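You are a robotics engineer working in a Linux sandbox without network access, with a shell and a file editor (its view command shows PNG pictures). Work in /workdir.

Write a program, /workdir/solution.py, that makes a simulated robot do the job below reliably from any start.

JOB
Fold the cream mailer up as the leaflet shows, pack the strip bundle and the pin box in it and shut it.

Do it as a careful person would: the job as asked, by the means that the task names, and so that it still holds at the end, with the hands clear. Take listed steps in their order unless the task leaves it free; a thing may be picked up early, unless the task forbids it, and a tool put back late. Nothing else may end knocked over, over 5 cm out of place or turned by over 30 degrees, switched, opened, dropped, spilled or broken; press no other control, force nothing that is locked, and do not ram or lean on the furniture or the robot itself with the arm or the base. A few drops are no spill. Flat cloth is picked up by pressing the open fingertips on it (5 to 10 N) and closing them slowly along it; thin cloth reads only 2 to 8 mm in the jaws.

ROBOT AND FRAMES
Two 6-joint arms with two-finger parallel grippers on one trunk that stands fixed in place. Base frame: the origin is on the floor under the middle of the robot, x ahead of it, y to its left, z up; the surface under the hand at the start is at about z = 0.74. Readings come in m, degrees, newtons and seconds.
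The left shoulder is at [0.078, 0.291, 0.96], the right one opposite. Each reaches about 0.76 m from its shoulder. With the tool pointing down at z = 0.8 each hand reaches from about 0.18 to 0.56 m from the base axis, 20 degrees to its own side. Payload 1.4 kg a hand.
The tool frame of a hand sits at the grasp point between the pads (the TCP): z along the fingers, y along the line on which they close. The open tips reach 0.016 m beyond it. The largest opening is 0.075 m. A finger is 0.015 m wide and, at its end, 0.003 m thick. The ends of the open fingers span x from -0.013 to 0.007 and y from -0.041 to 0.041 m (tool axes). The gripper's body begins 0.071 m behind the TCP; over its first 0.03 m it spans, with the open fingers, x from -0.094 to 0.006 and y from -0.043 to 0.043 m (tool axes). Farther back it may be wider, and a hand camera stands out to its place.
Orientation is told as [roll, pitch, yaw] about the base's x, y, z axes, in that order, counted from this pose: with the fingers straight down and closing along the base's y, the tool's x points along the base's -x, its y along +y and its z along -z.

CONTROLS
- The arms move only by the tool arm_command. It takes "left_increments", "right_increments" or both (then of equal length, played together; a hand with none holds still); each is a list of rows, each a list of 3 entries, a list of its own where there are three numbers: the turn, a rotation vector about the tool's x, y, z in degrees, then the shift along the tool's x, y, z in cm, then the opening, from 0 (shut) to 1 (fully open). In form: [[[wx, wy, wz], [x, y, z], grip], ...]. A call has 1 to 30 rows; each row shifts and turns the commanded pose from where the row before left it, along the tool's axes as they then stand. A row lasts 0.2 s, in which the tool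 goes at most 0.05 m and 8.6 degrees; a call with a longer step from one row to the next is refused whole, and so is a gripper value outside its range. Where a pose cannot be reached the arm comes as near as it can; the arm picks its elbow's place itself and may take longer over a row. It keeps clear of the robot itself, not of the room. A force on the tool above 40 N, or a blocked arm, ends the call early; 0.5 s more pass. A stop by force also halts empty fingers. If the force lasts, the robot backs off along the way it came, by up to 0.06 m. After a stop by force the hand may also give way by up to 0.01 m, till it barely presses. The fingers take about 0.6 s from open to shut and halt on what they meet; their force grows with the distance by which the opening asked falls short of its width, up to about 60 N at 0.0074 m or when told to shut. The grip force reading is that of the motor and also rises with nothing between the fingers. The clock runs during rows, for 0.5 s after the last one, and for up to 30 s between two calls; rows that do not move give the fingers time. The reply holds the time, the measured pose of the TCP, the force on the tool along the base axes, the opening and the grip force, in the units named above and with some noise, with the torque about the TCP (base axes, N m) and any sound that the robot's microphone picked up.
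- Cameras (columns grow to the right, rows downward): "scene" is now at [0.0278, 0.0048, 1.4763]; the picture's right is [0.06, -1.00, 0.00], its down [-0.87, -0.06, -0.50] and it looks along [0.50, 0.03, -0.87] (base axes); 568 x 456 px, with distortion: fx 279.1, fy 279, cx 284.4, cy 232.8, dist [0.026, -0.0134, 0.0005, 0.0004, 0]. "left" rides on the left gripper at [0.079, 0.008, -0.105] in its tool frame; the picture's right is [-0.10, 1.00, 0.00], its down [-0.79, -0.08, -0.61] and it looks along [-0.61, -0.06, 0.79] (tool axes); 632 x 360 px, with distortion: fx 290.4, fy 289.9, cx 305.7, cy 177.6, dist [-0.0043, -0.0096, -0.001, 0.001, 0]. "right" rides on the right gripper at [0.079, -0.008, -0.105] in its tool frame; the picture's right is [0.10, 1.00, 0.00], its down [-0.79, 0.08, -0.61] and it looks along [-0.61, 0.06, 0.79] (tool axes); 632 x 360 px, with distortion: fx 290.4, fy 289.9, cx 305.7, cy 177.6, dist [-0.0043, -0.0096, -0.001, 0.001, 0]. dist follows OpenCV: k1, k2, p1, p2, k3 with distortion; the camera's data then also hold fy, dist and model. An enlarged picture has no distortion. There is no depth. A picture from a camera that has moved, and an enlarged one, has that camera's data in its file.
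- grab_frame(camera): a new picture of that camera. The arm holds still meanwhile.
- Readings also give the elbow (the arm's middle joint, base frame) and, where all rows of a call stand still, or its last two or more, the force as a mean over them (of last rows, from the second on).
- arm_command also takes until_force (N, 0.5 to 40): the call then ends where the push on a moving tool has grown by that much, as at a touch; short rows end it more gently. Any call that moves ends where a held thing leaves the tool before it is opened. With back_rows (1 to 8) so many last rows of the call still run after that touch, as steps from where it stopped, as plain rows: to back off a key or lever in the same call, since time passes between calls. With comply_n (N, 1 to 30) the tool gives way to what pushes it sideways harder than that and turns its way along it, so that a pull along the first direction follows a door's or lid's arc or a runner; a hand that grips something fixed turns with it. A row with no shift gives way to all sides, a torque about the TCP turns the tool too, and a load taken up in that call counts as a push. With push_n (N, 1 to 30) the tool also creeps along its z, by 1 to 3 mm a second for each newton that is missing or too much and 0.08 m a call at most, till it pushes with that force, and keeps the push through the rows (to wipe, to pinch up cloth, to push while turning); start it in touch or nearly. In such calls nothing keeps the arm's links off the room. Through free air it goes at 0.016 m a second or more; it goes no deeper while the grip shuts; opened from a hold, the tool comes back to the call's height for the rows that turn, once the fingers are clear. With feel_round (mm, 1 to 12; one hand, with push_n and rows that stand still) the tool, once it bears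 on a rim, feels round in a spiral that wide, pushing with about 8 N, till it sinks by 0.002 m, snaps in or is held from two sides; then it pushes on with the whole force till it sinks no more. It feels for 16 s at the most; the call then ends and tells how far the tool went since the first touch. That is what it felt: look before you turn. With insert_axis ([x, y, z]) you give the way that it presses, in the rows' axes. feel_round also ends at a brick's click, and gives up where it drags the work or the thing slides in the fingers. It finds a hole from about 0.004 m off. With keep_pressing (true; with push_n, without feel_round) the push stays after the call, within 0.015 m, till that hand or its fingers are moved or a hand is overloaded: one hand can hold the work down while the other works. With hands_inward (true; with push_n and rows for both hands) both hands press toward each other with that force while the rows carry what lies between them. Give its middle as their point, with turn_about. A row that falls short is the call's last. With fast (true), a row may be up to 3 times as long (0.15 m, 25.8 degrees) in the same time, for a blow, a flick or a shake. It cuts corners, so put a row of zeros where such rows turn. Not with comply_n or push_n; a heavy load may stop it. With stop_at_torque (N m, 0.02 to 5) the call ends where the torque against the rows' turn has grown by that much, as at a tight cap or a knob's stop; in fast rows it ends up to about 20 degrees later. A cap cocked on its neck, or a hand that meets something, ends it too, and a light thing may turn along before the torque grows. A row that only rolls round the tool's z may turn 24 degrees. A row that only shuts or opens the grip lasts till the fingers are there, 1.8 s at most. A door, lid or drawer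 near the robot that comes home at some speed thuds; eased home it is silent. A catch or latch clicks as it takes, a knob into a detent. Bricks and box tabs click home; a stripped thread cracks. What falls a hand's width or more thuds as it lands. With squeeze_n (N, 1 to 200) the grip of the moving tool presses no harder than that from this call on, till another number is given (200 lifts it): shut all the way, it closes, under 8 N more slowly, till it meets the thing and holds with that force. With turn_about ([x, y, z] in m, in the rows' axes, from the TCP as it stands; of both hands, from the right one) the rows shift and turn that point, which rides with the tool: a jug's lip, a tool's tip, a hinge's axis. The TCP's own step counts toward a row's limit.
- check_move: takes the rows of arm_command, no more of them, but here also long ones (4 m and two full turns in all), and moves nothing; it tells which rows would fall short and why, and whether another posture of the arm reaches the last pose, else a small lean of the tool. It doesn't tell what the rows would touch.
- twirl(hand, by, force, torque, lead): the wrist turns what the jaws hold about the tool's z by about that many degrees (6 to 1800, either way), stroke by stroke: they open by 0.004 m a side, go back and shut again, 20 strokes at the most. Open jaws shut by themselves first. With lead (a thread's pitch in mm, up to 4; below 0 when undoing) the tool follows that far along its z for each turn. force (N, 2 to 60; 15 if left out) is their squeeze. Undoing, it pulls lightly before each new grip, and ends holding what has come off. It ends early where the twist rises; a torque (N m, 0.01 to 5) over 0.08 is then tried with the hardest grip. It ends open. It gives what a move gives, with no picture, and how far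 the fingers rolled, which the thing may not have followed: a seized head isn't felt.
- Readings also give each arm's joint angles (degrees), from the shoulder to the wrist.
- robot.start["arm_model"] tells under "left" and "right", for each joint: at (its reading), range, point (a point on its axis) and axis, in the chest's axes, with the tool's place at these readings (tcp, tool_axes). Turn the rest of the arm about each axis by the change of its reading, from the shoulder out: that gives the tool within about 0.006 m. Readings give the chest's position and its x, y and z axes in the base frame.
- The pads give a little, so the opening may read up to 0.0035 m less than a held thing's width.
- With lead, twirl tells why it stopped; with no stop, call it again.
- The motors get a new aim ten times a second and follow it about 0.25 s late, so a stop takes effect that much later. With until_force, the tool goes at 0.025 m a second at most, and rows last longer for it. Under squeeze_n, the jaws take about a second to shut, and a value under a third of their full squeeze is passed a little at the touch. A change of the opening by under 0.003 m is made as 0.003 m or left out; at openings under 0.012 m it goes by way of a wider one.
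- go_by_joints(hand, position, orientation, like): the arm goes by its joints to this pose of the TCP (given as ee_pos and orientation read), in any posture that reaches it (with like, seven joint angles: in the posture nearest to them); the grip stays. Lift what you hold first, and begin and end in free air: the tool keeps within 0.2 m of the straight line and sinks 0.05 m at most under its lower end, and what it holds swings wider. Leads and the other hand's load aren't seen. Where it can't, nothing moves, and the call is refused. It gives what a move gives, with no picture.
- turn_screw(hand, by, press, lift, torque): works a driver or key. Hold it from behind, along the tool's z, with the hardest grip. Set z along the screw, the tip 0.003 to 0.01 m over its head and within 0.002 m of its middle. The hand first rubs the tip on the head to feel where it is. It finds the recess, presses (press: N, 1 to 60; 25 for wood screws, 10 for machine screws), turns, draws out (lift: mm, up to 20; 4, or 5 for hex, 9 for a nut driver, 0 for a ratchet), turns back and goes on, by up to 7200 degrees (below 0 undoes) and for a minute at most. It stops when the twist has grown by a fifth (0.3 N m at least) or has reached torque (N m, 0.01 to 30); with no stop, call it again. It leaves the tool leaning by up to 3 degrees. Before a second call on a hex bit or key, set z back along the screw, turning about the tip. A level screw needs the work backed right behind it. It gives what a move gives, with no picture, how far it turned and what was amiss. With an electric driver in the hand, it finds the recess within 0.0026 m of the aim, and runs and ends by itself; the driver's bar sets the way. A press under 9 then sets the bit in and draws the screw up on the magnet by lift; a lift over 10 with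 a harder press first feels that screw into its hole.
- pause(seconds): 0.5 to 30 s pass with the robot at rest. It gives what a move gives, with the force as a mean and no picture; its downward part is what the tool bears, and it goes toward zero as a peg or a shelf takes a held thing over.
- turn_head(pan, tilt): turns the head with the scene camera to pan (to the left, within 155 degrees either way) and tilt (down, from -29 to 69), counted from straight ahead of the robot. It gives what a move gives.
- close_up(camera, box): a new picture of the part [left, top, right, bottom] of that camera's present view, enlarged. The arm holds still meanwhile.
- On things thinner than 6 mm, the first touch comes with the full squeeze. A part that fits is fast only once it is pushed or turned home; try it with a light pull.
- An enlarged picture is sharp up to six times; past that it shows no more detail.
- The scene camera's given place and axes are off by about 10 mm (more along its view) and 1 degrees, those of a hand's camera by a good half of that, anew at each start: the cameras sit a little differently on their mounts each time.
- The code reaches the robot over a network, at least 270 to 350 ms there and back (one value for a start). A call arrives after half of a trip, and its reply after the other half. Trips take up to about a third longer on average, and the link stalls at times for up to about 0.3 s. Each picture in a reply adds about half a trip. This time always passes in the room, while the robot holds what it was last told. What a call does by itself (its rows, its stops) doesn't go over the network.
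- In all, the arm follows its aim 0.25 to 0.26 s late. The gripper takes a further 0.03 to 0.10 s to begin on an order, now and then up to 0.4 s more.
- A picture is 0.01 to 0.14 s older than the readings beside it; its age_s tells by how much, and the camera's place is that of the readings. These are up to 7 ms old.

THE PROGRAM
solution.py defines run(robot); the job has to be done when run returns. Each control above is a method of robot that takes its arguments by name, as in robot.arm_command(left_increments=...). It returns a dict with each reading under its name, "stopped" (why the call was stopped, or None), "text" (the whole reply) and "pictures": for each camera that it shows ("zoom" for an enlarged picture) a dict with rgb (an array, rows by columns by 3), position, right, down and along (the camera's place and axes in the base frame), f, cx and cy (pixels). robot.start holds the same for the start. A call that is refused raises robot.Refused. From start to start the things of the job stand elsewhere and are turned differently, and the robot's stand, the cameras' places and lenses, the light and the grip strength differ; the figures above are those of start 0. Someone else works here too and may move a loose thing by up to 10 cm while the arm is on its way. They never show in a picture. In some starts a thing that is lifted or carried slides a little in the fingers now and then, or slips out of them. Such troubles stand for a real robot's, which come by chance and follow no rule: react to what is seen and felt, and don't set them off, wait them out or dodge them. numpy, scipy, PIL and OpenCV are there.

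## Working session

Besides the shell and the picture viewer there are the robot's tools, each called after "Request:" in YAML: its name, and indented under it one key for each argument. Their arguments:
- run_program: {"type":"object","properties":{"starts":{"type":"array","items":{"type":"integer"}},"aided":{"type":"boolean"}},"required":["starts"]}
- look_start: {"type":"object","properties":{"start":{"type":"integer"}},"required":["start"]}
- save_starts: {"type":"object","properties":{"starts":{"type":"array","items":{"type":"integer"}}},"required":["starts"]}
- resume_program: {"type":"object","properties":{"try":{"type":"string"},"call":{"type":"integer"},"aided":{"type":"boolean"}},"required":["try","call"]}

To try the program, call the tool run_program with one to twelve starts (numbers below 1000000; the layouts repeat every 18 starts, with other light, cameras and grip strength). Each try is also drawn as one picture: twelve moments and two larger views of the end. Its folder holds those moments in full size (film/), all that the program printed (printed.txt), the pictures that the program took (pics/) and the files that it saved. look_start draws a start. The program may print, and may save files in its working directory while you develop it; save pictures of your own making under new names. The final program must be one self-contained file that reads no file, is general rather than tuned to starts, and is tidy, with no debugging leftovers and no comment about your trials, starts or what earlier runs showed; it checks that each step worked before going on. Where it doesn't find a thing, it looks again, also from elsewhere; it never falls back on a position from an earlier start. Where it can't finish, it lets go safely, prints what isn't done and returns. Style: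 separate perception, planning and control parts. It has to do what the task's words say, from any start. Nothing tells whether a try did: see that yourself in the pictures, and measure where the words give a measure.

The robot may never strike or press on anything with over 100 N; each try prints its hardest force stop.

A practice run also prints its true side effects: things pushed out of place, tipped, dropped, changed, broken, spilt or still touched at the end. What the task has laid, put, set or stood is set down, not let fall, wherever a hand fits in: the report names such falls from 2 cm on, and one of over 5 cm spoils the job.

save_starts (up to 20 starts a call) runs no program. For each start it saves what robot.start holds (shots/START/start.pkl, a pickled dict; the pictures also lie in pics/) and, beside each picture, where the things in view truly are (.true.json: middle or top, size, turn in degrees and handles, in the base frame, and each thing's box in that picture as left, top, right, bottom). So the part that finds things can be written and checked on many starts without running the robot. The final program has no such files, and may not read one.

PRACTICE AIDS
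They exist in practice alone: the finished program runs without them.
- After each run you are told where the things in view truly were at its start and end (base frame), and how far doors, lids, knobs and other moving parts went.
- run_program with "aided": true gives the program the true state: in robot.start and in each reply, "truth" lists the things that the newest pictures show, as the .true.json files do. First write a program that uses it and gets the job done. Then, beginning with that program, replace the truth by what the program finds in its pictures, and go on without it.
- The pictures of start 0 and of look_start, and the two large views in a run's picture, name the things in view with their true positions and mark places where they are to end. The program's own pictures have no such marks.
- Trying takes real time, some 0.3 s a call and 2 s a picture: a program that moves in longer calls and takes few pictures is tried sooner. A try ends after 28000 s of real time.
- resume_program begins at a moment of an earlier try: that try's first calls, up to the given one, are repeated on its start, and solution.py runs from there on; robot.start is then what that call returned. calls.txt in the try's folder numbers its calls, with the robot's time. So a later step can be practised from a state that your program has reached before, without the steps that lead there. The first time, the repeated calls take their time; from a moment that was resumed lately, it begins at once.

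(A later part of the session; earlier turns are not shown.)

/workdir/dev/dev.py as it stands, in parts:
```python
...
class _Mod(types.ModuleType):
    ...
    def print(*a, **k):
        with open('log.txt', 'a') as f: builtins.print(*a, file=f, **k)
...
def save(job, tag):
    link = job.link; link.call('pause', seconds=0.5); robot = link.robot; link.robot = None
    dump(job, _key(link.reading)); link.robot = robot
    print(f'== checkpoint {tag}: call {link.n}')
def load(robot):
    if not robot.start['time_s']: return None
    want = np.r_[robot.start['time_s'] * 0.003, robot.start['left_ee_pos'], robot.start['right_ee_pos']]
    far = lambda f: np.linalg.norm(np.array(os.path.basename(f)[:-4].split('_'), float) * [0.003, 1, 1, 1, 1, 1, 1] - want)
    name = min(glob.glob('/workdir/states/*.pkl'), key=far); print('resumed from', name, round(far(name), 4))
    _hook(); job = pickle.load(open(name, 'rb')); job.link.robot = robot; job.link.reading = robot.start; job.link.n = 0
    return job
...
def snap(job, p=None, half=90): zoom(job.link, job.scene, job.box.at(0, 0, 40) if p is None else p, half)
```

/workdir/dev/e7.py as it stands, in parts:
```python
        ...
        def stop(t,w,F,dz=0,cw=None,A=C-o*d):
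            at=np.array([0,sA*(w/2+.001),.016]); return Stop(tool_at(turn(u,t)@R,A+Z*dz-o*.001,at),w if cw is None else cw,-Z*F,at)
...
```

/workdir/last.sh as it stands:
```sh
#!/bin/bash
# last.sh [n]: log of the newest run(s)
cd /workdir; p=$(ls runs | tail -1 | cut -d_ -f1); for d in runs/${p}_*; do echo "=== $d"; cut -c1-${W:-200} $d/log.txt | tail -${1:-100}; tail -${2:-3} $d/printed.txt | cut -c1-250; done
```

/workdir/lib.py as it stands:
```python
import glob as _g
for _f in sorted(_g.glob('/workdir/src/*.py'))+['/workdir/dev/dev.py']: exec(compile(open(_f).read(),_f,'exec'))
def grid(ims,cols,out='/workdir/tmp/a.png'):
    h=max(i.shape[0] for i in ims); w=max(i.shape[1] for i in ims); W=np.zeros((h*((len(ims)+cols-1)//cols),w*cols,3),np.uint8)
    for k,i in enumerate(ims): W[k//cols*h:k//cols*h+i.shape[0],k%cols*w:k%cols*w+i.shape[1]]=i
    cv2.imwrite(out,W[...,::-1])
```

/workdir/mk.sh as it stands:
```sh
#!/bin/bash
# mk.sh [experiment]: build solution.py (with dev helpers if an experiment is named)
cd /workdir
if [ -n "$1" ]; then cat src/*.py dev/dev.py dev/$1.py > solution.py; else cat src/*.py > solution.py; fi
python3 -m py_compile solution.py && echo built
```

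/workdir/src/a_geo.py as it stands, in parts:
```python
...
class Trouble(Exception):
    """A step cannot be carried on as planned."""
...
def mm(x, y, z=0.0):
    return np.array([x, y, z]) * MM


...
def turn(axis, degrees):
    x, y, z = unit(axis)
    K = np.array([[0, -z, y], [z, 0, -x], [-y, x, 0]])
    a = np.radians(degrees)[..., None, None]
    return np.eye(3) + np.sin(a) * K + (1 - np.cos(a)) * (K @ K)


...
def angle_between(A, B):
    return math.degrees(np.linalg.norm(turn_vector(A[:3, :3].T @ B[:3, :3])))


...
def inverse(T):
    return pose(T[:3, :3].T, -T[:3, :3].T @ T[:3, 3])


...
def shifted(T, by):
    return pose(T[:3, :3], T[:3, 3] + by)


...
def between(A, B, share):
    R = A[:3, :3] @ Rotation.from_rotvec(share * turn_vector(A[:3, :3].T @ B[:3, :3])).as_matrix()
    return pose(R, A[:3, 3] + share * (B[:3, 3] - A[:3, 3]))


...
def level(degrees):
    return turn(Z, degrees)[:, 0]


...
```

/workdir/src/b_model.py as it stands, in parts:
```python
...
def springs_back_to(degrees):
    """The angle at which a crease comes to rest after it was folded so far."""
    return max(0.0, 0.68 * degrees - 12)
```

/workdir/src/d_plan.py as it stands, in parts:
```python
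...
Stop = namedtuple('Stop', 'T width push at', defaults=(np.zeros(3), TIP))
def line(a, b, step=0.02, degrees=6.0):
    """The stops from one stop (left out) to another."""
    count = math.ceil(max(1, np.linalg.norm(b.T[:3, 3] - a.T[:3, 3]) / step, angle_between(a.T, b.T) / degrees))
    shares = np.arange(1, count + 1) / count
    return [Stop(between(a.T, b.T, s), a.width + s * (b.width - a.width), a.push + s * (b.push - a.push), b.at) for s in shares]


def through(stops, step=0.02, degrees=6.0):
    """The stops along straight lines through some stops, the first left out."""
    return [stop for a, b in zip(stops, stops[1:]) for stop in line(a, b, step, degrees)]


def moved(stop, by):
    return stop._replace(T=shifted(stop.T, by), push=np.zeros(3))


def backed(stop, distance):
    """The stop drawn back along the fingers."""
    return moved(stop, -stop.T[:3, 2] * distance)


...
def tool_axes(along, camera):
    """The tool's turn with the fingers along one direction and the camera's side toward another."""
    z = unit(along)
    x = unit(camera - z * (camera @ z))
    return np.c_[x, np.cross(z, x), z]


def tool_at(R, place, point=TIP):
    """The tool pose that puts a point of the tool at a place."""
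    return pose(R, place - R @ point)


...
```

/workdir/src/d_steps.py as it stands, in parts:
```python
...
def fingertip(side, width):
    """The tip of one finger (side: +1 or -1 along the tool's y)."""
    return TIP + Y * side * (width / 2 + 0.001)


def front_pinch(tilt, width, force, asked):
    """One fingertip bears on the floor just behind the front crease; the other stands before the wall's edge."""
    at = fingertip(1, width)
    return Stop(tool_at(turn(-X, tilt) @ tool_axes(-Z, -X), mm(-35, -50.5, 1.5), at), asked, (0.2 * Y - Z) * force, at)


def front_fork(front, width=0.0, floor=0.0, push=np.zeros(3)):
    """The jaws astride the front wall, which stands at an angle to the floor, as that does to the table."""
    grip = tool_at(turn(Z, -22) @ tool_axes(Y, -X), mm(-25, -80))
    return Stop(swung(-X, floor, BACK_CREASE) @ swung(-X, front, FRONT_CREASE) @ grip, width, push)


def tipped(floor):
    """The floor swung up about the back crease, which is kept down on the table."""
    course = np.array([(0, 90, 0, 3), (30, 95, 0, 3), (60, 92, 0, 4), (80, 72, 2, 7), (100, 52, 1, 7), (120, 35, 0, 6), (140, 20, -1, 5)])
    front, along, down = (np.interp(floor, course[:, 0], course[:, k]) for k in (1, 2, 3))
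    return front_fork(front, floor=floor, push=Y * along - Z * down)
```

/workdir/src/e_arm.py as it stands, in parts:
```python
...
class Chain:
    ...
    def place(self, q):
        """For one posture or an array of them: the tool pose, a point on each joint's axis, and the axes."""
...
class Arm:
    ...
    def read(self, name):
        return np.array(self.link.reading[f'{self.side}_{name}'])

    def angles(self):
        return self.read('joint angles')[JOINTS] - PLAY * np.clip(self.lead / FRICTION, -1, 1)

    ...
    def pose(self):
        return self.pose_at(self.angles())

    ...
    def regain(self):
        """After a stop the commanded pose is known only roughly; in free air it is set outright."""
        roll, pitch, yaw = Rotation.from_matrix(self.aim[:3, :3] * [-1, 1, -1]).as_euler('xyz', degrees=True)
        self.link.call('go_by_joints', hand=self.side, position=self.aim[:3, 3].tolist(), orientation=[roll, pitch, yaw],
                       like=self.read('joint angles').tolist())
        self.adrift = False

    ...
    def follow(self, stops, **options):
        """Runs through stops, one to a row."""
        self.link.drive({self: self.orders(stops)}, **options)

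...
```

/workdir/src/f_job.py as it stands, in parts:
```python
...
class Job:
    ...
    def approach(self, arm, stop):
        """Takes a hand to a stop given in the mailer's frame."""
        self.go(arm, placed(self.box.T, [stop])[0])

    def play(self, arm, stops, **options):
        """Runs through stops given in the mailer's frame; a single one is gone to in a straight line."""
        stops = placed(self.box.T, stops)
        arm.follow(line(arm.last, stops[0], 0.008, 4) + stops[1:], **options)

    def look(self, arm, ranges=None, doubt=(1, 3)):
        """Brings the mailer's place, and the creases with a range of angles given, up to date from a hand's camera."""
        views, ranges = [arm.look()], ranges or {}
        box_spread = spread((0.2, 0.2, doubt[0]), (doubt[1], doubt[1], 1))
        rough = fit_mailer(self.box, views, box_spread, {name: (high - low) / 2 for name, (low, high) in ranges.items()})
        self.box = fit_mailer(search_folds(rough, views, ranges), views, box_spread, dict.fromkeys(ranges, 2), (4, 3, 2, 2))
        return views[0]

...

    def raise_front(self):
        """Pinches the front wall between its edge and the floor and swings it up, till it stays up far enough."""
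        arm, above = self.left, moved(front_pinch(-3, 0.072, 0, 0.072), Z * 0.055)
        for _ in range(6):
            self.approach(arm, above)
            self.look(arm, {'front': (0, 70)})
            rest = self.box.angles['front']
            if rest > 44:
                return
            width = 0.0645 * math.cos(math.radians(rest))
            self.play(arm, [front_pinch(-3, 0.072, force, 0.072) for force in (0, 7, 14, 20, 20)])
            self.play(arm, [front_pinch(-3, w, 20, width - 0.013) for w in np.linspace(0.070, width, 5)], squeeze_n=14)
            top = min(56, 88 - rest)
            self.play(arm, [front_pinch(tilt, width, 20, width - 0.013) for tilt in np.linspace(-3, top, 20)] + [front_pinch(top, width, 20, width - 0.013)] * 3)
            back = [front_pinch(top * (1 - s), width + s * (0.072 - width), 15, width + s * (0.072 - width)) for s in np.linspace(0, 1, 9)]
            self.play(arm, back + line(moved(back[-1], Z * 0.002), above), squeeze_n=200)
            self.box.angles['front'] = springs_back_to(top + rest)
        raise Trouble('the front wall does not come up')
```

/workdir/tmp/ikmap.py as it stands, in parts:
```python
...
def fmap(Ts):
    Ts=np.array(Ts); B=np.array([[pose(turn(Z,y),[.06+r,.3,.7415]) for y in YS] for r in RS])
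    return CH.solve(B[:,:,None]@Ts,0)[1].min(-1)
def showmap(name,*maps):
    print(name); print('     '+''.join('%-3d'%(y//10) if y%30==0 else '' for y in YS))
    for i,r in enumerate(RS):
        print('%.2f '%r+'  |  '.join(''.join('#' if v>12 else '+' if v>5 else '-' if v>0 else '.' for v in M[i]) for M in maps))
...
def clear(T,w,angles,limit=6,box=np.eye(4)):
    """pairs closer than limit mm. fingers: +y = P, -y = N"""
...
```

```bash
cd /workdir
sed -i 's/max(0.0, 0.68 \* degrees - 12)/max(0.0, 0.68 * degrees - 14)/' src/b_model.py
cat > tmp/m4.py <<'E'
exec(open('/workdir/tmp/ikmap.py').read())
def pinch(x,cam,tilt,w,lean=0):
    R=turn(X,tilt)@turn(Y,lean)@tool_axes(-Z,cam*X); s=-np.sign(R[1,1])
    return tool_at(R,mm(x,51.5,1.5),fingertip(s,w))
for x,cam,lean in ((112,-1,0),(-112,-1,0),(-112,-1,-25)):
    print('====',x,cam,lean)
    for rest,w in ((0,.068),(10,.068),(30,.066),(30,.058),(45,.047)):
        print(rest,w,clear(pinch(x,cam,-3,w,lean),w,{'back':rest,'front':50},5))
    print('top',clear(pinch(x,cam,56,.045,lean),.045,{'back':100,'front':50},10))
showmap('far | near | near lean',*[fmap([shifted(pinch(x,c,-3,.07,l),Z*.06)]+[pinch(x,c,t,.06,l) for t in (-3,30,56)]) for x,c,l in ((112,-1,0),(-112,-1,0),(-112,-1,-25))])
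showmap('front pinch',fmap([front_pinch(t,.06,0,0).T for t in (-3,30,56)]))
E
python3 tmp/m4.py
```

```text
==== 112 -1 0
0 0.068 P1:table=-1 P1:wing+=3 N1:table=3 N1:outer+=0
10 0.068 P1:table=-1 P1:wing+=1 N1:table=3 N1:outer+=0
30 0.066 P1:table=-1 P2:wing+=-6 P3:wing+=1 N1:table=3 N1:outer+=0
30 0.058 P1:table=-0 P2:wing+=-4 P3:wing+=4 N1:table=3 N1:outer+=0
45 0.047 P1:table=0 P2:wing+=-1 P3:wing+=-9 P4:wing+=-2 N1:table=3 N1:outer+=0 rack:wing+=1
top P1:ear_b+=5 P2:ear_b+=4 P2:wing+=-4 P3:wing+=-2 P4:wing+=4 N1:table=2 N1:ear_b+=2 N1:outer+=-1 N2:outer+=9 rack:wing+=7
==== -112 -1 0
0 0.068 P1:table=-1 P1:wing-=1 N1:table=3 N1:outer-=0
10 0.068 P1:table=-1 P1:wing-=-2 N1:table=3 N1:outer-=0
30 0.066 P1:table=-1 P2:lid=-6 P2:wing-=-6 P3:lid=1 P3:wing-=1 N1:table=3 N1:outer-=0
30 0.058 P1:table=-0 P1:back=5 P1:lid=4 P1:wing-=4 P2:back=5 P2:lid=-5 P2:wing-=-5 P3:lid=4 P3:wing-=4 N1:table=3 N1:outer-=0
45 0.047 P1:table=0 P2:back=4 P2:lid=-3 P2:wing-=-3 P3:lid=-8 P3:wing-=-8 P4:lid=-2 P4:wing-=-2 N1:table=3 N1:outer-=0 rack:lid=1 rack:wing-=1
top P1:back=6 P1:lid=8 P1:ear_b-=5 P1:wing-=10 P2:back=2 P2:lid=-6 P2:ear_b-=4 P2:wing-=-6 P3:lid=-2 P3:wing-=-2 P4:lid=4 P4:wing-=4 N1:table=2 N1:floor=3 N1:back=8 N1:ear_b-=2 N1:outer-=-1 N2:floor=9 N2:outer-=9 rack:lid=7 rack:wing-=7
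==== -112 -1 -25
0 0.068 P1:table=-3 P1:wing-=3 N1:table=0 N1:outer-=-0
10 0.068 P1:table=-3 P1:wing-=-0 N1:table=0 N1:outer-=-0
30 0.066 P1:table=-3 P1:wing-=1 P2:wing-=-6 P3:wing-=1 N1:table=0 N1:outer-=-0
30 0.058 P1:table=-3 P1:wing-=-1 P2:wing-=-4 P3:wing-=5 N1:table=0 N1:outer-=-0
45 0.047 P1:table=-2 P1:ear_b-=5 P2:back=5 P2:lid=4 P2:ear_b-=5 P2:wing-=-7 P3:lid=3 P3:wing-=-7 P4:wing-=-2 N1:table=0 N1:outer-=-0 rack:wing-=1
top P1:back=6 P1:ear_b-=4 P1:wing-=1 P2:back=6 P2:lid=7 P2:ear_b-=4 P2:wing-=-5 P3:lid=9 P3:wing-=-1 P4:wing-=4 N1:table=0 N1:floor=8 N1:ear_b-=2 N1:outer-=-1 N2:table=10 N2:outer-=6 N3:outer-=9 N4:outer-=10 N4:top-=10 rack:wing-=6
far | near | near lean
     -18-15-12-9 -6 -3 0  3  6  9  12 15 
0.20 ........-+##############+++##+......  |  ........-.......-++++-....-.........  |  ....................................
0.23 ........+#############++++++++-.....  |  ........-......-++##++---++-........  |  ...........-............-...........
0.26 .......-+############+-....--++-....  |  ........++...--+######+++++-........  |  ..........--...........-+-..........
0.29 .......+############+........-++....  |  ........+#+--++########++--.........  |  ..........++......--...++-..........
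0.32 ......-############+..........-+....  |  ........+#############++-...........  |  .........-+#-...-+++--++-...........
0.35 ....-++#####-.....-............-....  |  .......-+#############+.............  |  .........-##+-..+###++#+............
0.38 ....-#####..........................  |  .......-+############+-.............  |  .........-###+++#######-............
0.41 .....+##+...........................  |  .........+###########-..............  |  ..........+###########+.............
0.44 .....+#+............................  |  ...........-########+...............  |  ...........+##########-.............
0.47 .....++.............................  |  .............+######-...............  |  ............##########..............
0.50 .....+..............................  |  ...............####+................  |  .............#########..............
0.53 ....................................  |  ................+##-................  |  ..............#######+..............
0.56 ....................................  |  .................-#.................  |  ..............-######...............
front pinch
     -18-15-12-9 -6 -3 0  3  6  9  12 15 
0.20 ........---+++########+-............
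0.23 ........++++###########+-.....-.....
0.26 .......-++++++##########++-..--.....
0.29 .......--..--++###########++++-.....
0.32 .............-++#############+-.....
0.35 ...............+#############+-.....
0.38 ................+############+-.....
0.41 ................-############+-.....
0.44 .................+#####+-....--.....
0.47 ..................###-..............
0.50 ....................................
0.53 ....................................
0.56 ....................................
```

```bash
cd /workdir && python3 - <<'E'
s=open('src/d_steps.py').read()
a=s.index('def front_pinch'); b=s.index('def front_fork')
s=s[:a]+'''# Where a flat wall is pinched: the side of the floor it is on, x along its crease (mm), and how far its edge lies from the crease.
WALL_PINCHES = {'front': (-1, -35, 0.0585), 'back': (1, 108, 0.056)}


def wall_pinch(wall, tilt, width, force, asked):
    """One fingertip bears on the board just inside a wall's crease; the other stands beyond the wall's edge."""
    side, x, _ = WALL_PINCHES[wall]
    at = fingertip(-side, width)
    T = tool_at(turn(side * X, tilt) @ tool_axes(-Z, -X), mm(x, side * 50.5, 1.5), at)
    return Stop(T, asked, -(0.2 * side * Y + Z) * force, at)


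'''+s[b:]
open('src/d_steps.py','w').write(s)
s=open('src/f_job.py').read()
a=s.index('    def raise_front')
s=s[:a]+'''    def raise_wall(self, wall, enough):
        """Pinches a wall between its edge and the floor and swings it up, till it stays up far enough."""
        arm, span = self.left, WALL_PINCHES[wall][2] + 0.005
        wide = span + (0.008 if wall == 'front' else 0.0055)
        for _ in range(7):
            self.approach(arm, moved(wall_pinch(wall, -3 if wall == 'front' else max(-3, self.box.angles[wall] - 10), wide, 0, wide), Z * 0.055))
            self.look(arm, {wall: (0, 70)})
            rest = self.box.angles[wall]
            if rest > enough:
                return
            start = -3 if wall == 'front' else max(-3, rest - 10)
            top, width = min(58, 88 - rest + start), span * math.cos(math.radians(rest - start))
            pinch = lambda tilt, force, opening, asked=None: wall_pinch(wall, tilt, opening, force, asked or opening)
            self.play(arm, [moved(pinch(start, 0, wide), Z * h) for h in (0.045, 0.035, 0.025, 0.017, 0.01, 0.005)] + [pinch(start, force, wide) for force in (0, 7, 14, 20, 20)])
            self.play(arm, [pinch(start, 20, w, width - 0.012) for w in np.linspace(wide - 0.002, width, 5)], squeeze_n=14)
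            self.play(arm, [pinch(tilt, 20, width, width - 0.012) for tilt in np.r_[np.linspace(start, top, 20), top, top, top]])
            self.box.angles[wall] = rest = springs_back_to(top + rest - start)
            end = -3 if wall == 'front' else rest - 10
            back = [pinch(top + s * (end - top), 15, width + s * (wide - width)) for s in np.linspace(0, 1, 9)]
            self.play(arm, back + through([moved(back[-1], Z * 0.002), backed(back[-1], 0.05)]), squeeze_n=200)
        raise Trouble(f'the {wall} wall does not come up')

    def take_front(self, arm):
        """Grips the raised front wall and stands it upright."""
        self.approach(arm, backed(front_fork(self.box.angles['front'], 0.03), 0.07))
        self.look(arm, {'front': (35, 95)})
        rest = self.box.angles['front']
        self.play(arm, through([backed(front_fork(rest, 0.03), 0.06), front_fork(rest, 0.03)], 0.01) + [front_fork(rest, w) for w in (0.02, 0.01, 0, 0, 0)])
        self.play(arm, [front_fork(angle, push=-4 * Z) for angle in np.linspace(rest, 90, 8)])

    def carry(self, arm, T):
        """Slides the mailer, which a hand holds, to a new place."""
        held = inverse(self.box.T) @ arm.last.T
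        count = math.ceil(max(2, np.linalg.norm(T[:3, 3] - self.box.T[:3, 3]) / 0.012, angle_between(T, self.box.T) / 4))
        arm.follow([Stop(between(self.box.T, T, s) @ held, arm.width) for s in np.linspace(0, 1, count + 1)])
        self.box.T = T.copy()

    def leave_front(self, arm, rest):
        self.play(arm, [front_fork(angle) for angle in np.linspace(90, rest, 6)] + [front_fork(rest, w) for w in (0.01, 0.02, 0.03, 0.03)]
                  + line(front_fork(rest, 0.03), backed(front_fork(rest, 0.03), 0.06)))
        self.box.angles['front'] = rest

'''
open('src/f_job.py','w').write(s)
E
cat > dev/e10.py <<'E'
def run(robot):
    job=load(robot); arm=job.left; link=job.link
    def spot(r,head,rel): return pose(turn(Z,head+rel),arm.base+level(head)*r+Z*job.box.T[2,3])
    if job.box.angles['back']<10:
        job.carry(arm,spot(.31,-10,0)); job.leave_front(arm,50)
        job.raise_wall('back',26); snap(job)
        job.take_front(arm); job.carry(arm,spot(.39,-12,24))
        save(job,'forked')
    last=0
    for phi in (20,40,50,60,70,80,90,100,120,140):
        job.play(arm,[tipped(p) for p in np.linspace(last,phi,5)[1:]]); last=phi
        if phi in (60,100,140): snap(job,job.box.at(0,56,50),110)
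    arm.look()
    for phi in (100,70,40,0):
        job.play(arm,[front_fork(np.interp(p,(0,70,100,140),(90,65,50,20)),floor=p,push=-Z) for p in np.linspace(last,phi,8)[1:]]); last=phi
    arm.look(); snap(job)
    save(job,'tipped')
E
sed -i 's/course = np.array(.*/course = np.array([(0, 90, 0, 0), (30, 80, 0, 1), (45, 95, 0, 2), (60, 95, 0, 3), (80, 72, 2, 6), (100, 52, 1, 6), (120, 35, 0, 5), (140, 20, -1, 4)])/' src/d_steps.py; ./mk.sh e10
```

```text
built
```

Request:
resume_program:
  try: "028_start12"
  call: 41
  aided: true

```text
start 12: the program crashed; ended at 99 s after 2 calls; force stops 0; side effects: kit box front is still touched; picture: runs/029_start12/film.png
truly, at the start (base frame, m): cream mailer middle [0.396, 0.21, 0.741], turned 9.0 degrees; strip bundle middle [0.318, -0.092, 0.756], turned 101.0 degrees; cream mailer inside top [0.396, 0.214, 0.743], turned 9.0 degrees; pin box middle [0.406, -0.074, 0.756], turned 94.0 degrees; cream mailer left back ear middle [0.27, 0.276, 0.741], turned to 0.0 degrees (shut 90.0, open 0.0); cream mailer left outer wall middle [0.275, 0.191, 0.741], turned to -0.0 degrees (shut 90.0, open 0.0); cream mailer back wall middle [0.383, 0.295, 0.741], turned to -0.0 degrees (shut 90.0, open 0.0); cream mailer left wall top middle [0.242, 0.186, 0.741], turned to 0.0 degrees (shut 90.0, open 0.0); cream mailer left lid wing middle [0.267, 0.363, 0.741], turned to 0.0 degrees (shut 90.0, open 0.0); cream mailer left inner wall middle [0.21, 0.181, 0.741], turned to 0.0 degrees (shut 90.0, open 0.0); cream mailer lid middle [0.37, 0.378, 0.741], turned to -0.0 degrees (shut 90.0, open 0.0); cream mailer left front ear middle [0.296, 0.108, 0.741], turned to -0.0 degrees (shut 90.0, open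 0.0); cream mailer front wall middle [0.41, 0.125, 0.741], turned to 0.0 degrees (shut 90.0, open 0.0); cream mailer right back ear middle [0.496, 0.311, 0.741], turned to 0.0 degrees (shut 90.0, open 0.0); cream mailer tuck flap middle [0.357, 0.458, 0.741], turned to -0.0 degrees (shut 90.0, open 0.0); cream mailer right lid wing middle [0.472, 0.395, 0.741], turned to 0.0 degrees (shut 90.0, open 0.0)
truly, at the end (base frame, m): cream mailer middle [0.367, 0.247, 0.742], turned -10.0 degrees; strip bundle middle [0.318, -0.092, 0.756], turned 101.0 degrees; cream mailer inside top [0.368, 0.25, 0.744], turned -10.0 degrees; pin box middle [0.406, -0.074, 0.756], turned 94.0 degrees; cream mailer front wall middle [0.354, 0.174, 0.767], turned to 54.3 degrees (shut 90.0, open 0.0); cream mailer left front ear middle [0.241, 0.195, 0.766], turned to 0.0 degrees (shut 90.0, open 0.0); cream mailer left outer wall middle [0.246, 0.268, 0.743], turned to 0.5 degrees (shut 90.0, open 0.0); cream mailer right front ear middle [0.467, 0.155, 0.765], turned to -0.0 degrees (shut 90.0, open 0.0); cream mailer left wall top middle [0.213, 0.274, 0.744], turned to 0.0 degrees (shut 90.0, open 0.0); cream mailer back wall middle [0.382, 0.331, 0.742], turned to 0.4 degrees (shut 90.0, open 0.0); cream mailer right outer wall middle [0.488, 0.225, 0.742], turned to 0.5 degrees (shut 90.0, open 0.0); cream mailer left inner wall middle [0.182, 0.279, 0.744], turned to -0.0 degrees (shut 90.0, open 0.0); cream mailer left back ear middle [0.269, 0.35, 0.743], turned to 0.2 degrees (shut 90.0, open 0.0); cream mailer right wall top middle [0.52, 0.219, 0.742], turned to -0.1 degrees (shut 90.0, open 0.0); cream mailer right back ear middle [0.495, 0.31, 0.742], turned to 0.4 degrees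 (shut 90.0, open 0.0); cream mailer right inner wall middle [0.552, 0.214, 0.742], turned to -0.1 degrees (shut 90.0, open 0.0)
truly, parts that move: cream mailer left back ear turns from 90 (shut) to 0 (open) degrees: 0 at the start, 0 to 0.2 on the way, 0.2 at the end; cream mailer left outer wall turns from 90 (shut) to 0 (open) degrees: -0 at the start, -0 to 0.6 on the way, 0.5 at the end; cream mailer back wall turns from 90 (shut) to 0 (open) degrees: -0 at the start, -0 to 1.7 on the way, 0.4 at the end; cream mailer left wall top turns from 90 (shut) to 0 (open) degrees: 0 at the start, 0 to 0 on the way, 0 at the end; cream mailer left lid wing turns from 90 (shut) to 0 (open) degrees: 0 at the start, 0 to 0 on the way, 0 at the end; cream mailer left inner wall turns from 90 (shut) to 0 (open) degrees: 0 at the start, 0 to 0 on the way, -0 at the end; cream mailer lid turns from 90 (shut) to 0 (open) degrees: -0 at the start, -0.1 to -0 on the way, -0 at the end; cream mailer left front ear turns from 90 (shut) to 0 (open) degrees: -0 at the start, -0 to -0 on the way, 0 at the end
Traceback (most recent call last):
  File "solution.py", line 1035, in run
    job.carry(arm,spot(.31,-10,0)); job.leave_front(arm,50)
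                                    ~~~~~~~~~~~~~~~^^^^^^^^
  File "solution.py", line 944, in leave_front
    self.play(arm, [front_fork(angle) for angle in np.linspace(90, rest, 6)] + [front_fork(rest, w) for w in (0.01, 0.02, 0.03, 0.03)]
    ~~~~~~~~~^^^^^^^^^^^^^^^^^^^^^^^^^^^^^^^^^^^^^^^^^^^^^^^^^^^^^^^^^^^^^^^^^^^^^^^^^^^^^^^^^^^^^^^^^^^^^^^^^^^^^^^^^^^^^^^^^^^^^^^^^
  File "solution.py", line 1013, in _shown
    _play(self, arm, stops, **kw)
    ~~~~~^^^^^^^^^^^^^^^^^^^^^^^^
  File "solution.py", line 859, in play
    arm.follow(line(arm.last, stops[0], 0.008, 4) + stops[1:], **options)
    ~~~~~~~~~~^^^^^^^^^^^^^^^^^^^^^^^^^^^^^^^^^^^^^^^^^^^^^^^^^^^^^^^^^^^
  File "solution.py", line 776, in follow
    self.link.drive({self: self.orders(stops)}, **options)
    ~~~~~~~~~~~~~~~^^^^^^^^^^^^^^^^^^^^^^^^^^^^^^^^^^^^^^^
  File "solution.py", line 694, in drive
    raise Trouble(f'the arm was stopped: {stopped or "out of reach"}')
<run_path>.Trouble: the arm was stopped: out of reach
```

```bash
cd /workdir && W=200 ./last.sh; grep -n pause runs/028_start12/calls.txt | cut -c1-100
```

```text
=== runs/029_start12
resumed from /workdir/states/94.7_0.3714_0.1431_0.7851_0.2928_-0.4096_0.9530.pkl 0.0002
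   # 2 left hand out of reach, approached as far as the arm can: row 7 (row 7: the arm would meet the robot's body; short by 0.005 m and 5.0 degrees)
  File "solution.py", line 694, in drive
    raise Trouble(f'the arm was stopped: {stopped or "out of reach"}')
<run_path>.Trouble: the arm was stopped: out of reach
14:14 31.0 s pause
36:36 84.2 s pause
41:41 94.7 s pause
62:62 126.7 s pause
```

```bash
cd /workdir && ls && wc -l src/*.py dev/*.py
```

```text
__pycache__
dev
last.sh
lib.py
mk.sh
pics
runs
shots
solution.py
src
start0
states
states_old
tmp
tools.py
  120 src/a_geo.py
  115 src/b_model.py
  217 src/c_vision.py
  108 src/d_plan.py
   34 src/d_steps.py
  228 src/e_arm.py
  125 src/f_job.py
   89 dev/base.py
   23 dev/cal0.py
   83 dev/dev.py
   21 dev/e1.py
   17 dev/e10.py
   28 dev/e11.py
   29 dev/e2.py
    8 dev/e3.py
   23 dev/e4.py
   30 dev/e5.py
   17 dev/e6.py
   28 dev/e7.py
   22 dev/e8.py
   24 dev/e9.py
  104 dev/model.py
  176 dev/vision.py
 1669 total
```

```bash
cd /workdir && cat src/a_geo.py src/b_model.py
```

```text
import math
import re
from collections import namedtuple

import cv2
import numpy as np
from scipy.ndimage import map_coordinates
from scipy.optimize import least_squares
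from scipy.sparse.csgraph import shortest_path
from scipy.spatial import cKDTree
from scipy.spatial.distance import cdist
from scipy.spatial.transform import Rotation

MM = 0.001
X, Y, Z = np.eye(3)


class Trouble(Exception):
    """A step cannot be carried on as planned."""


# ================================================================ geometry

def mm(x, y, z=0.0):
    return np.array([x, y, z]) * MM


def unit(v):
    v = np.asarray(v, float)
    return v / np.linalg.norm(v)


def turn(axis, degrees):
    x, y, z = unit(axis)
    K = np.array([[0, -z, y], [z, 0, -x], [-y, x, 0]])
    a = np.radians(degrees)[..., None, None]
    return np.eye(3) + np.sin(a) * K + (1 - np.cos(a)) * (K @ K)


def turn_vector(R):
    return Rotation.from_matrix(R).as_rotvec()


def angle_between(A, B):
    return math.degrees(np.linalg.norm(turn_vector(A[:3, :3].T @ B[:3, :3])))


def wrapped(degrees):
    return (degrees + 180) % 360 - 180


def pose(R, p):
    T = np.zeros(np.shape(R)[:-2] + (4, 4))
    T[..., :3, :3], T[..., :3, 3], T[..., 3, 3] = R, p, 1
    return T


def inverse(T):
    return pose(T[:3, :3].T, -T[:3, :3].T @ T[:3, 3])


def carried(T, points):
    return np.asarray(points, float) @ T[:3, :3].T + T[:3, 3]


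def shifted(T, by):
    return pose(T[:3, :3], T[:3, 3] + by)


def swung(axis, degrees, about):
    R = turn(axis, degrees)
    return pose(R, about - R @ about)


def between(A, B, share):
    R = A[:3, :3] @ Rotation.from_rotvec(share * turn_vector(A[:3, :3].T @ B[:3, :3])).as_matrix()
    return pose(R, A[:3, 3] + share * (B[:3, 3] - A[:3, 3]))


def twist(d, about):
    """The motion made of a small turn d[:3] about a point and a shift d[3:]."""
    R = Rotation.from_rotvec(d[:3]).as_matrix()
    return pose(R, about - R @ about + d[3:])


def untwist(A, B, about):
    """The turn about a point and the shift that take pose B to pose A."""
    D = A @ inverse(B)
    return np.r_[turn_vector(D[:3, :3]), carried(D, about) - about]


def spread(degrees, millimetres):
    """Standard deviations of a pose: three turns, three shifts."""
    return np.r_[np.radians(np.broadcast_to(degrees, 3)), MM * np.broadcast_to(millimetres, 3)]


def heading(v):
    return math.degrees(math.atan2(v[1], v[0]))


def level(degrees):
    return turn(Z, degrees)[:, 0]


def in_polygon(xy, loop):
    a, b = loop[None], np.roll(loop, -1, 0)[None]
    x, y = xy[:, :1], xy[:, 1:2]
    spans = (a[..., 1] > y) != (b[..., 1] > y)
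    cross = a[..., 0] + (y - a[..., 1]) * (b[..., 0] - a[..., 0]) / (b[..., 1] - a[..., 1] + 1e-12)
    return np.sum(spans & (x < cross), 1) % 2 == 1


def fill(loop, step):
    """Points all over a polygon and along its sides."""
    low, high = loop.min(0), loop.max(0)
    grid = np.stack(np.meshgrid(*[np.arange(a + step / 2, b, step) for a, b in zip(low, high)]), -1).reshape(-1, 2)
    sides = [np.linspace(a, b, math.ceil(np.linalg.norm(b - a) / step), endpoint=False) for a, b in zip(loop, np.roll(loop, -1, 0))]
    return np.vstack([grid[in_polygon(grid, loop)]] + sides)


# ================================================================ the mailer
HALF = 0.0015   # half the board's thickness


def _arc(cx, cy, rx, ry, a0, a1, n):
    return [(cx + rx * math.cos(a), cy + ry * math.sin(a)) for a in np.radians(np.linspace(a0, a1, n))]


def _mirror(pts):
    return [(-x, y) for x, y in pts]


def _panels():
    """name -> (parent, hinge point, hinge axis, outline in mm, indices of outline edges that are creases)."""
    notch = _arc(0, -115, 11, 11, 180, 0, 7)
    tuck = [(77.4, 225.3)] + _arc(53.4, 253.9, 24, 24, 0, 90, 5)
    out = {
        'floor': (None, (0, 0), (1, 0), [(-93.3, -56.5), (93.3, -56.5), (93.3, 56.5), (-93.3, 56.5)], (0, 1, 2, 3)),
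        'front': ('floor', (0, -56.5), (-1, 0), [(-90, -56.5), (-90, -115)] + notch + [(90, -115), (90, -56.5)], (-1,)),
        'back': ('floor', (0, 56.5), (1, 0), [(90, 56.5), (90, 115.6), (-90, 115.6), (-90, 56.5)], (1, -1)),
        'lid': ('back', (0, 115.6), (1, 0), [(82, 115.6), (82, 225.3), (-82, 225.3), (-82, 115.6)], (0, 1, 2, 3)),
        'tuck': ('lid', (0, 225.3), (1, 0), tuck + _mirror(tuck)[::-1], (-1,)),
    }
    ear = [(89.8, 59.6), (138.2, 59.6), (142, 63.2), (142, 97.6), (117, 111.4), (89.8, 113.4)]
    side = {
        'ear_f': ('front', 89.8, [(x, -y) for x, y in ear], (-1,)),
        'ear_b': ('back', 89.8, ear, (-1,)),
        'outer': ('floor', 93.3, [(93.3, -58), (152.2, -58), (152.2, 58), (93.3, 58)], (1, 3)),
        'top': ('outer', 152.2, [(152.2, -53.8), (158.8, -53.5), (158.8, 53.5), (152.2, 53.8)], (1, 3)),
        'inner': ('top', 158.8, [(158.8, -53.5), (215.7, -50.8), (215.7, 50.8), (158.8, 53.5)], (-1,)),
        'wing': ('lid', 82, [(82, 117.6), (90, 119.4), (99.5, 123.8), (109.5, 132.4), (120, 144.7), (131.8, 165),
                             (131.8, 201), (82, 218.7)], (-1,)),
    }
    for s, tag in ((1, '+'), (-1, '-')):
        for name, (parent, x, pts, creases) in side.items():
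            parent += tag if parent in side else ''
            out[name + tag] = (parent, (s * x, 0), (0, -s), pts if s > 0 else _mirror(pts), creases)
    return out


PANELS = _panels()
NAMES = list(PANELS)
FOLDS = NAMES[1:]
SLOTS = [[(sx * 84.6, sy * 18.0), (sx * 89.2, sy * 18.0), (sx * 89.2, sy * 41.4), (sx * 84.6, sy * 41.4)]
         for sx in (1, -1) for sy in (1, -1)]


class Shape:
    """Outlines of the panels in metres, with the points along their cut edges that the pictures are matched to."""

    def __init__(self):
        self.outline, self.hinge, self.below = {}, {}, {}
        points, normals, owners = [], [], []
        for k, (name, (parent, at, axis, outline, creases)) in enumerate(PANELS.items()):
            self.outline[name] = np.array(outline, float) / 1000
            self.hinge[name] = (np.r_[np.array(at) / 1000, 0], np.r_[np.array(axis, float), 0])
            self.below[name] = self.below[parent] + [name] if parent else []
            loops = [(self.outline[name], [c % len(outline) for c in creases], 1)]
            if name == 'floor':
                loops += [(np.array(slot) / 1000, [0, 2], -1) for slot in SLOTS]
            if name in ('front', 'back'):
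                loops[0][1].extend([0, len(outline) - 2])
            for loop, skip, side in loops:
                nxt = np.roll(loop, -1, 0)
                side *= np.sign(np.sum(loop[:, 0] * nxt[:, 1] - loop[:, 1] * nxt[:, 0]))
                for i, (a, b) in enumerate(zip(loop, nxt)):
                    if i in skip:
                        continue
                    length = np.linalg.norm(b - a)
                    count = max(1, round(length / 0.006))
                    for s in (np.arange(count) + 0.5) / count:
                        points.append(np.r_[a + s * (b - a), 0])
                        normals.append(side * np.array([b[1] - a[1], a[0] - b[0], 0]) / length)
                        owners.append(k)
        self.points, self.normals, self.owners = np.array(points), np.array(normals), np.array(owners)
        self.sheet = {name: fill(loop, 0.008) @ np.eye(3)[:2] for name, loop in self.outline.items()}
        self.moved_by = np.array([[fold in self.below[name] for fold in FOLDS] for name in NAMES])


SHAPE = Shape()


class Mailer:
    """Where the mailer's floor lies (T) and how far each crease is folded (degrees)."""

    def __init__(self, T, angles=None):
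        self.T = T.copy()
        self.angles = {name: 0.0 for name in FOLDS}
        self.angles.update(angles or {})

    def with_angles(self, changes):
        return Mailer(self.T, {**self.angles, **changes})

    def frames(self):
        out = {'floor': self.T}
        for name in FOLDS:
            at, axis = SHAPE.hinge[name]
            R = turn(axis, self.angles[name])
            out[name] = out[PANELS[name][0]] @ pose(R, at - R @ at)
        return out

    def at(self, x, y, z=0.0, panel='floor'):
        """The place of a point given in mm on the flat blank, carried along by a panel."""
        T = self.T if panel == 'floor' else self.frames()[panel]
        return carried(T, mm(x, y, z))

    def cloud(self):
        return np.vstack([carried(T, SHAPE.sheet[name]) for name, T in self.frames().items()])


def springs_back_to(degrees):
    """The angle at which a crease comes to rest after it was folded so far."""
    return max(0.0, 0.68 * degrees - 14)
```

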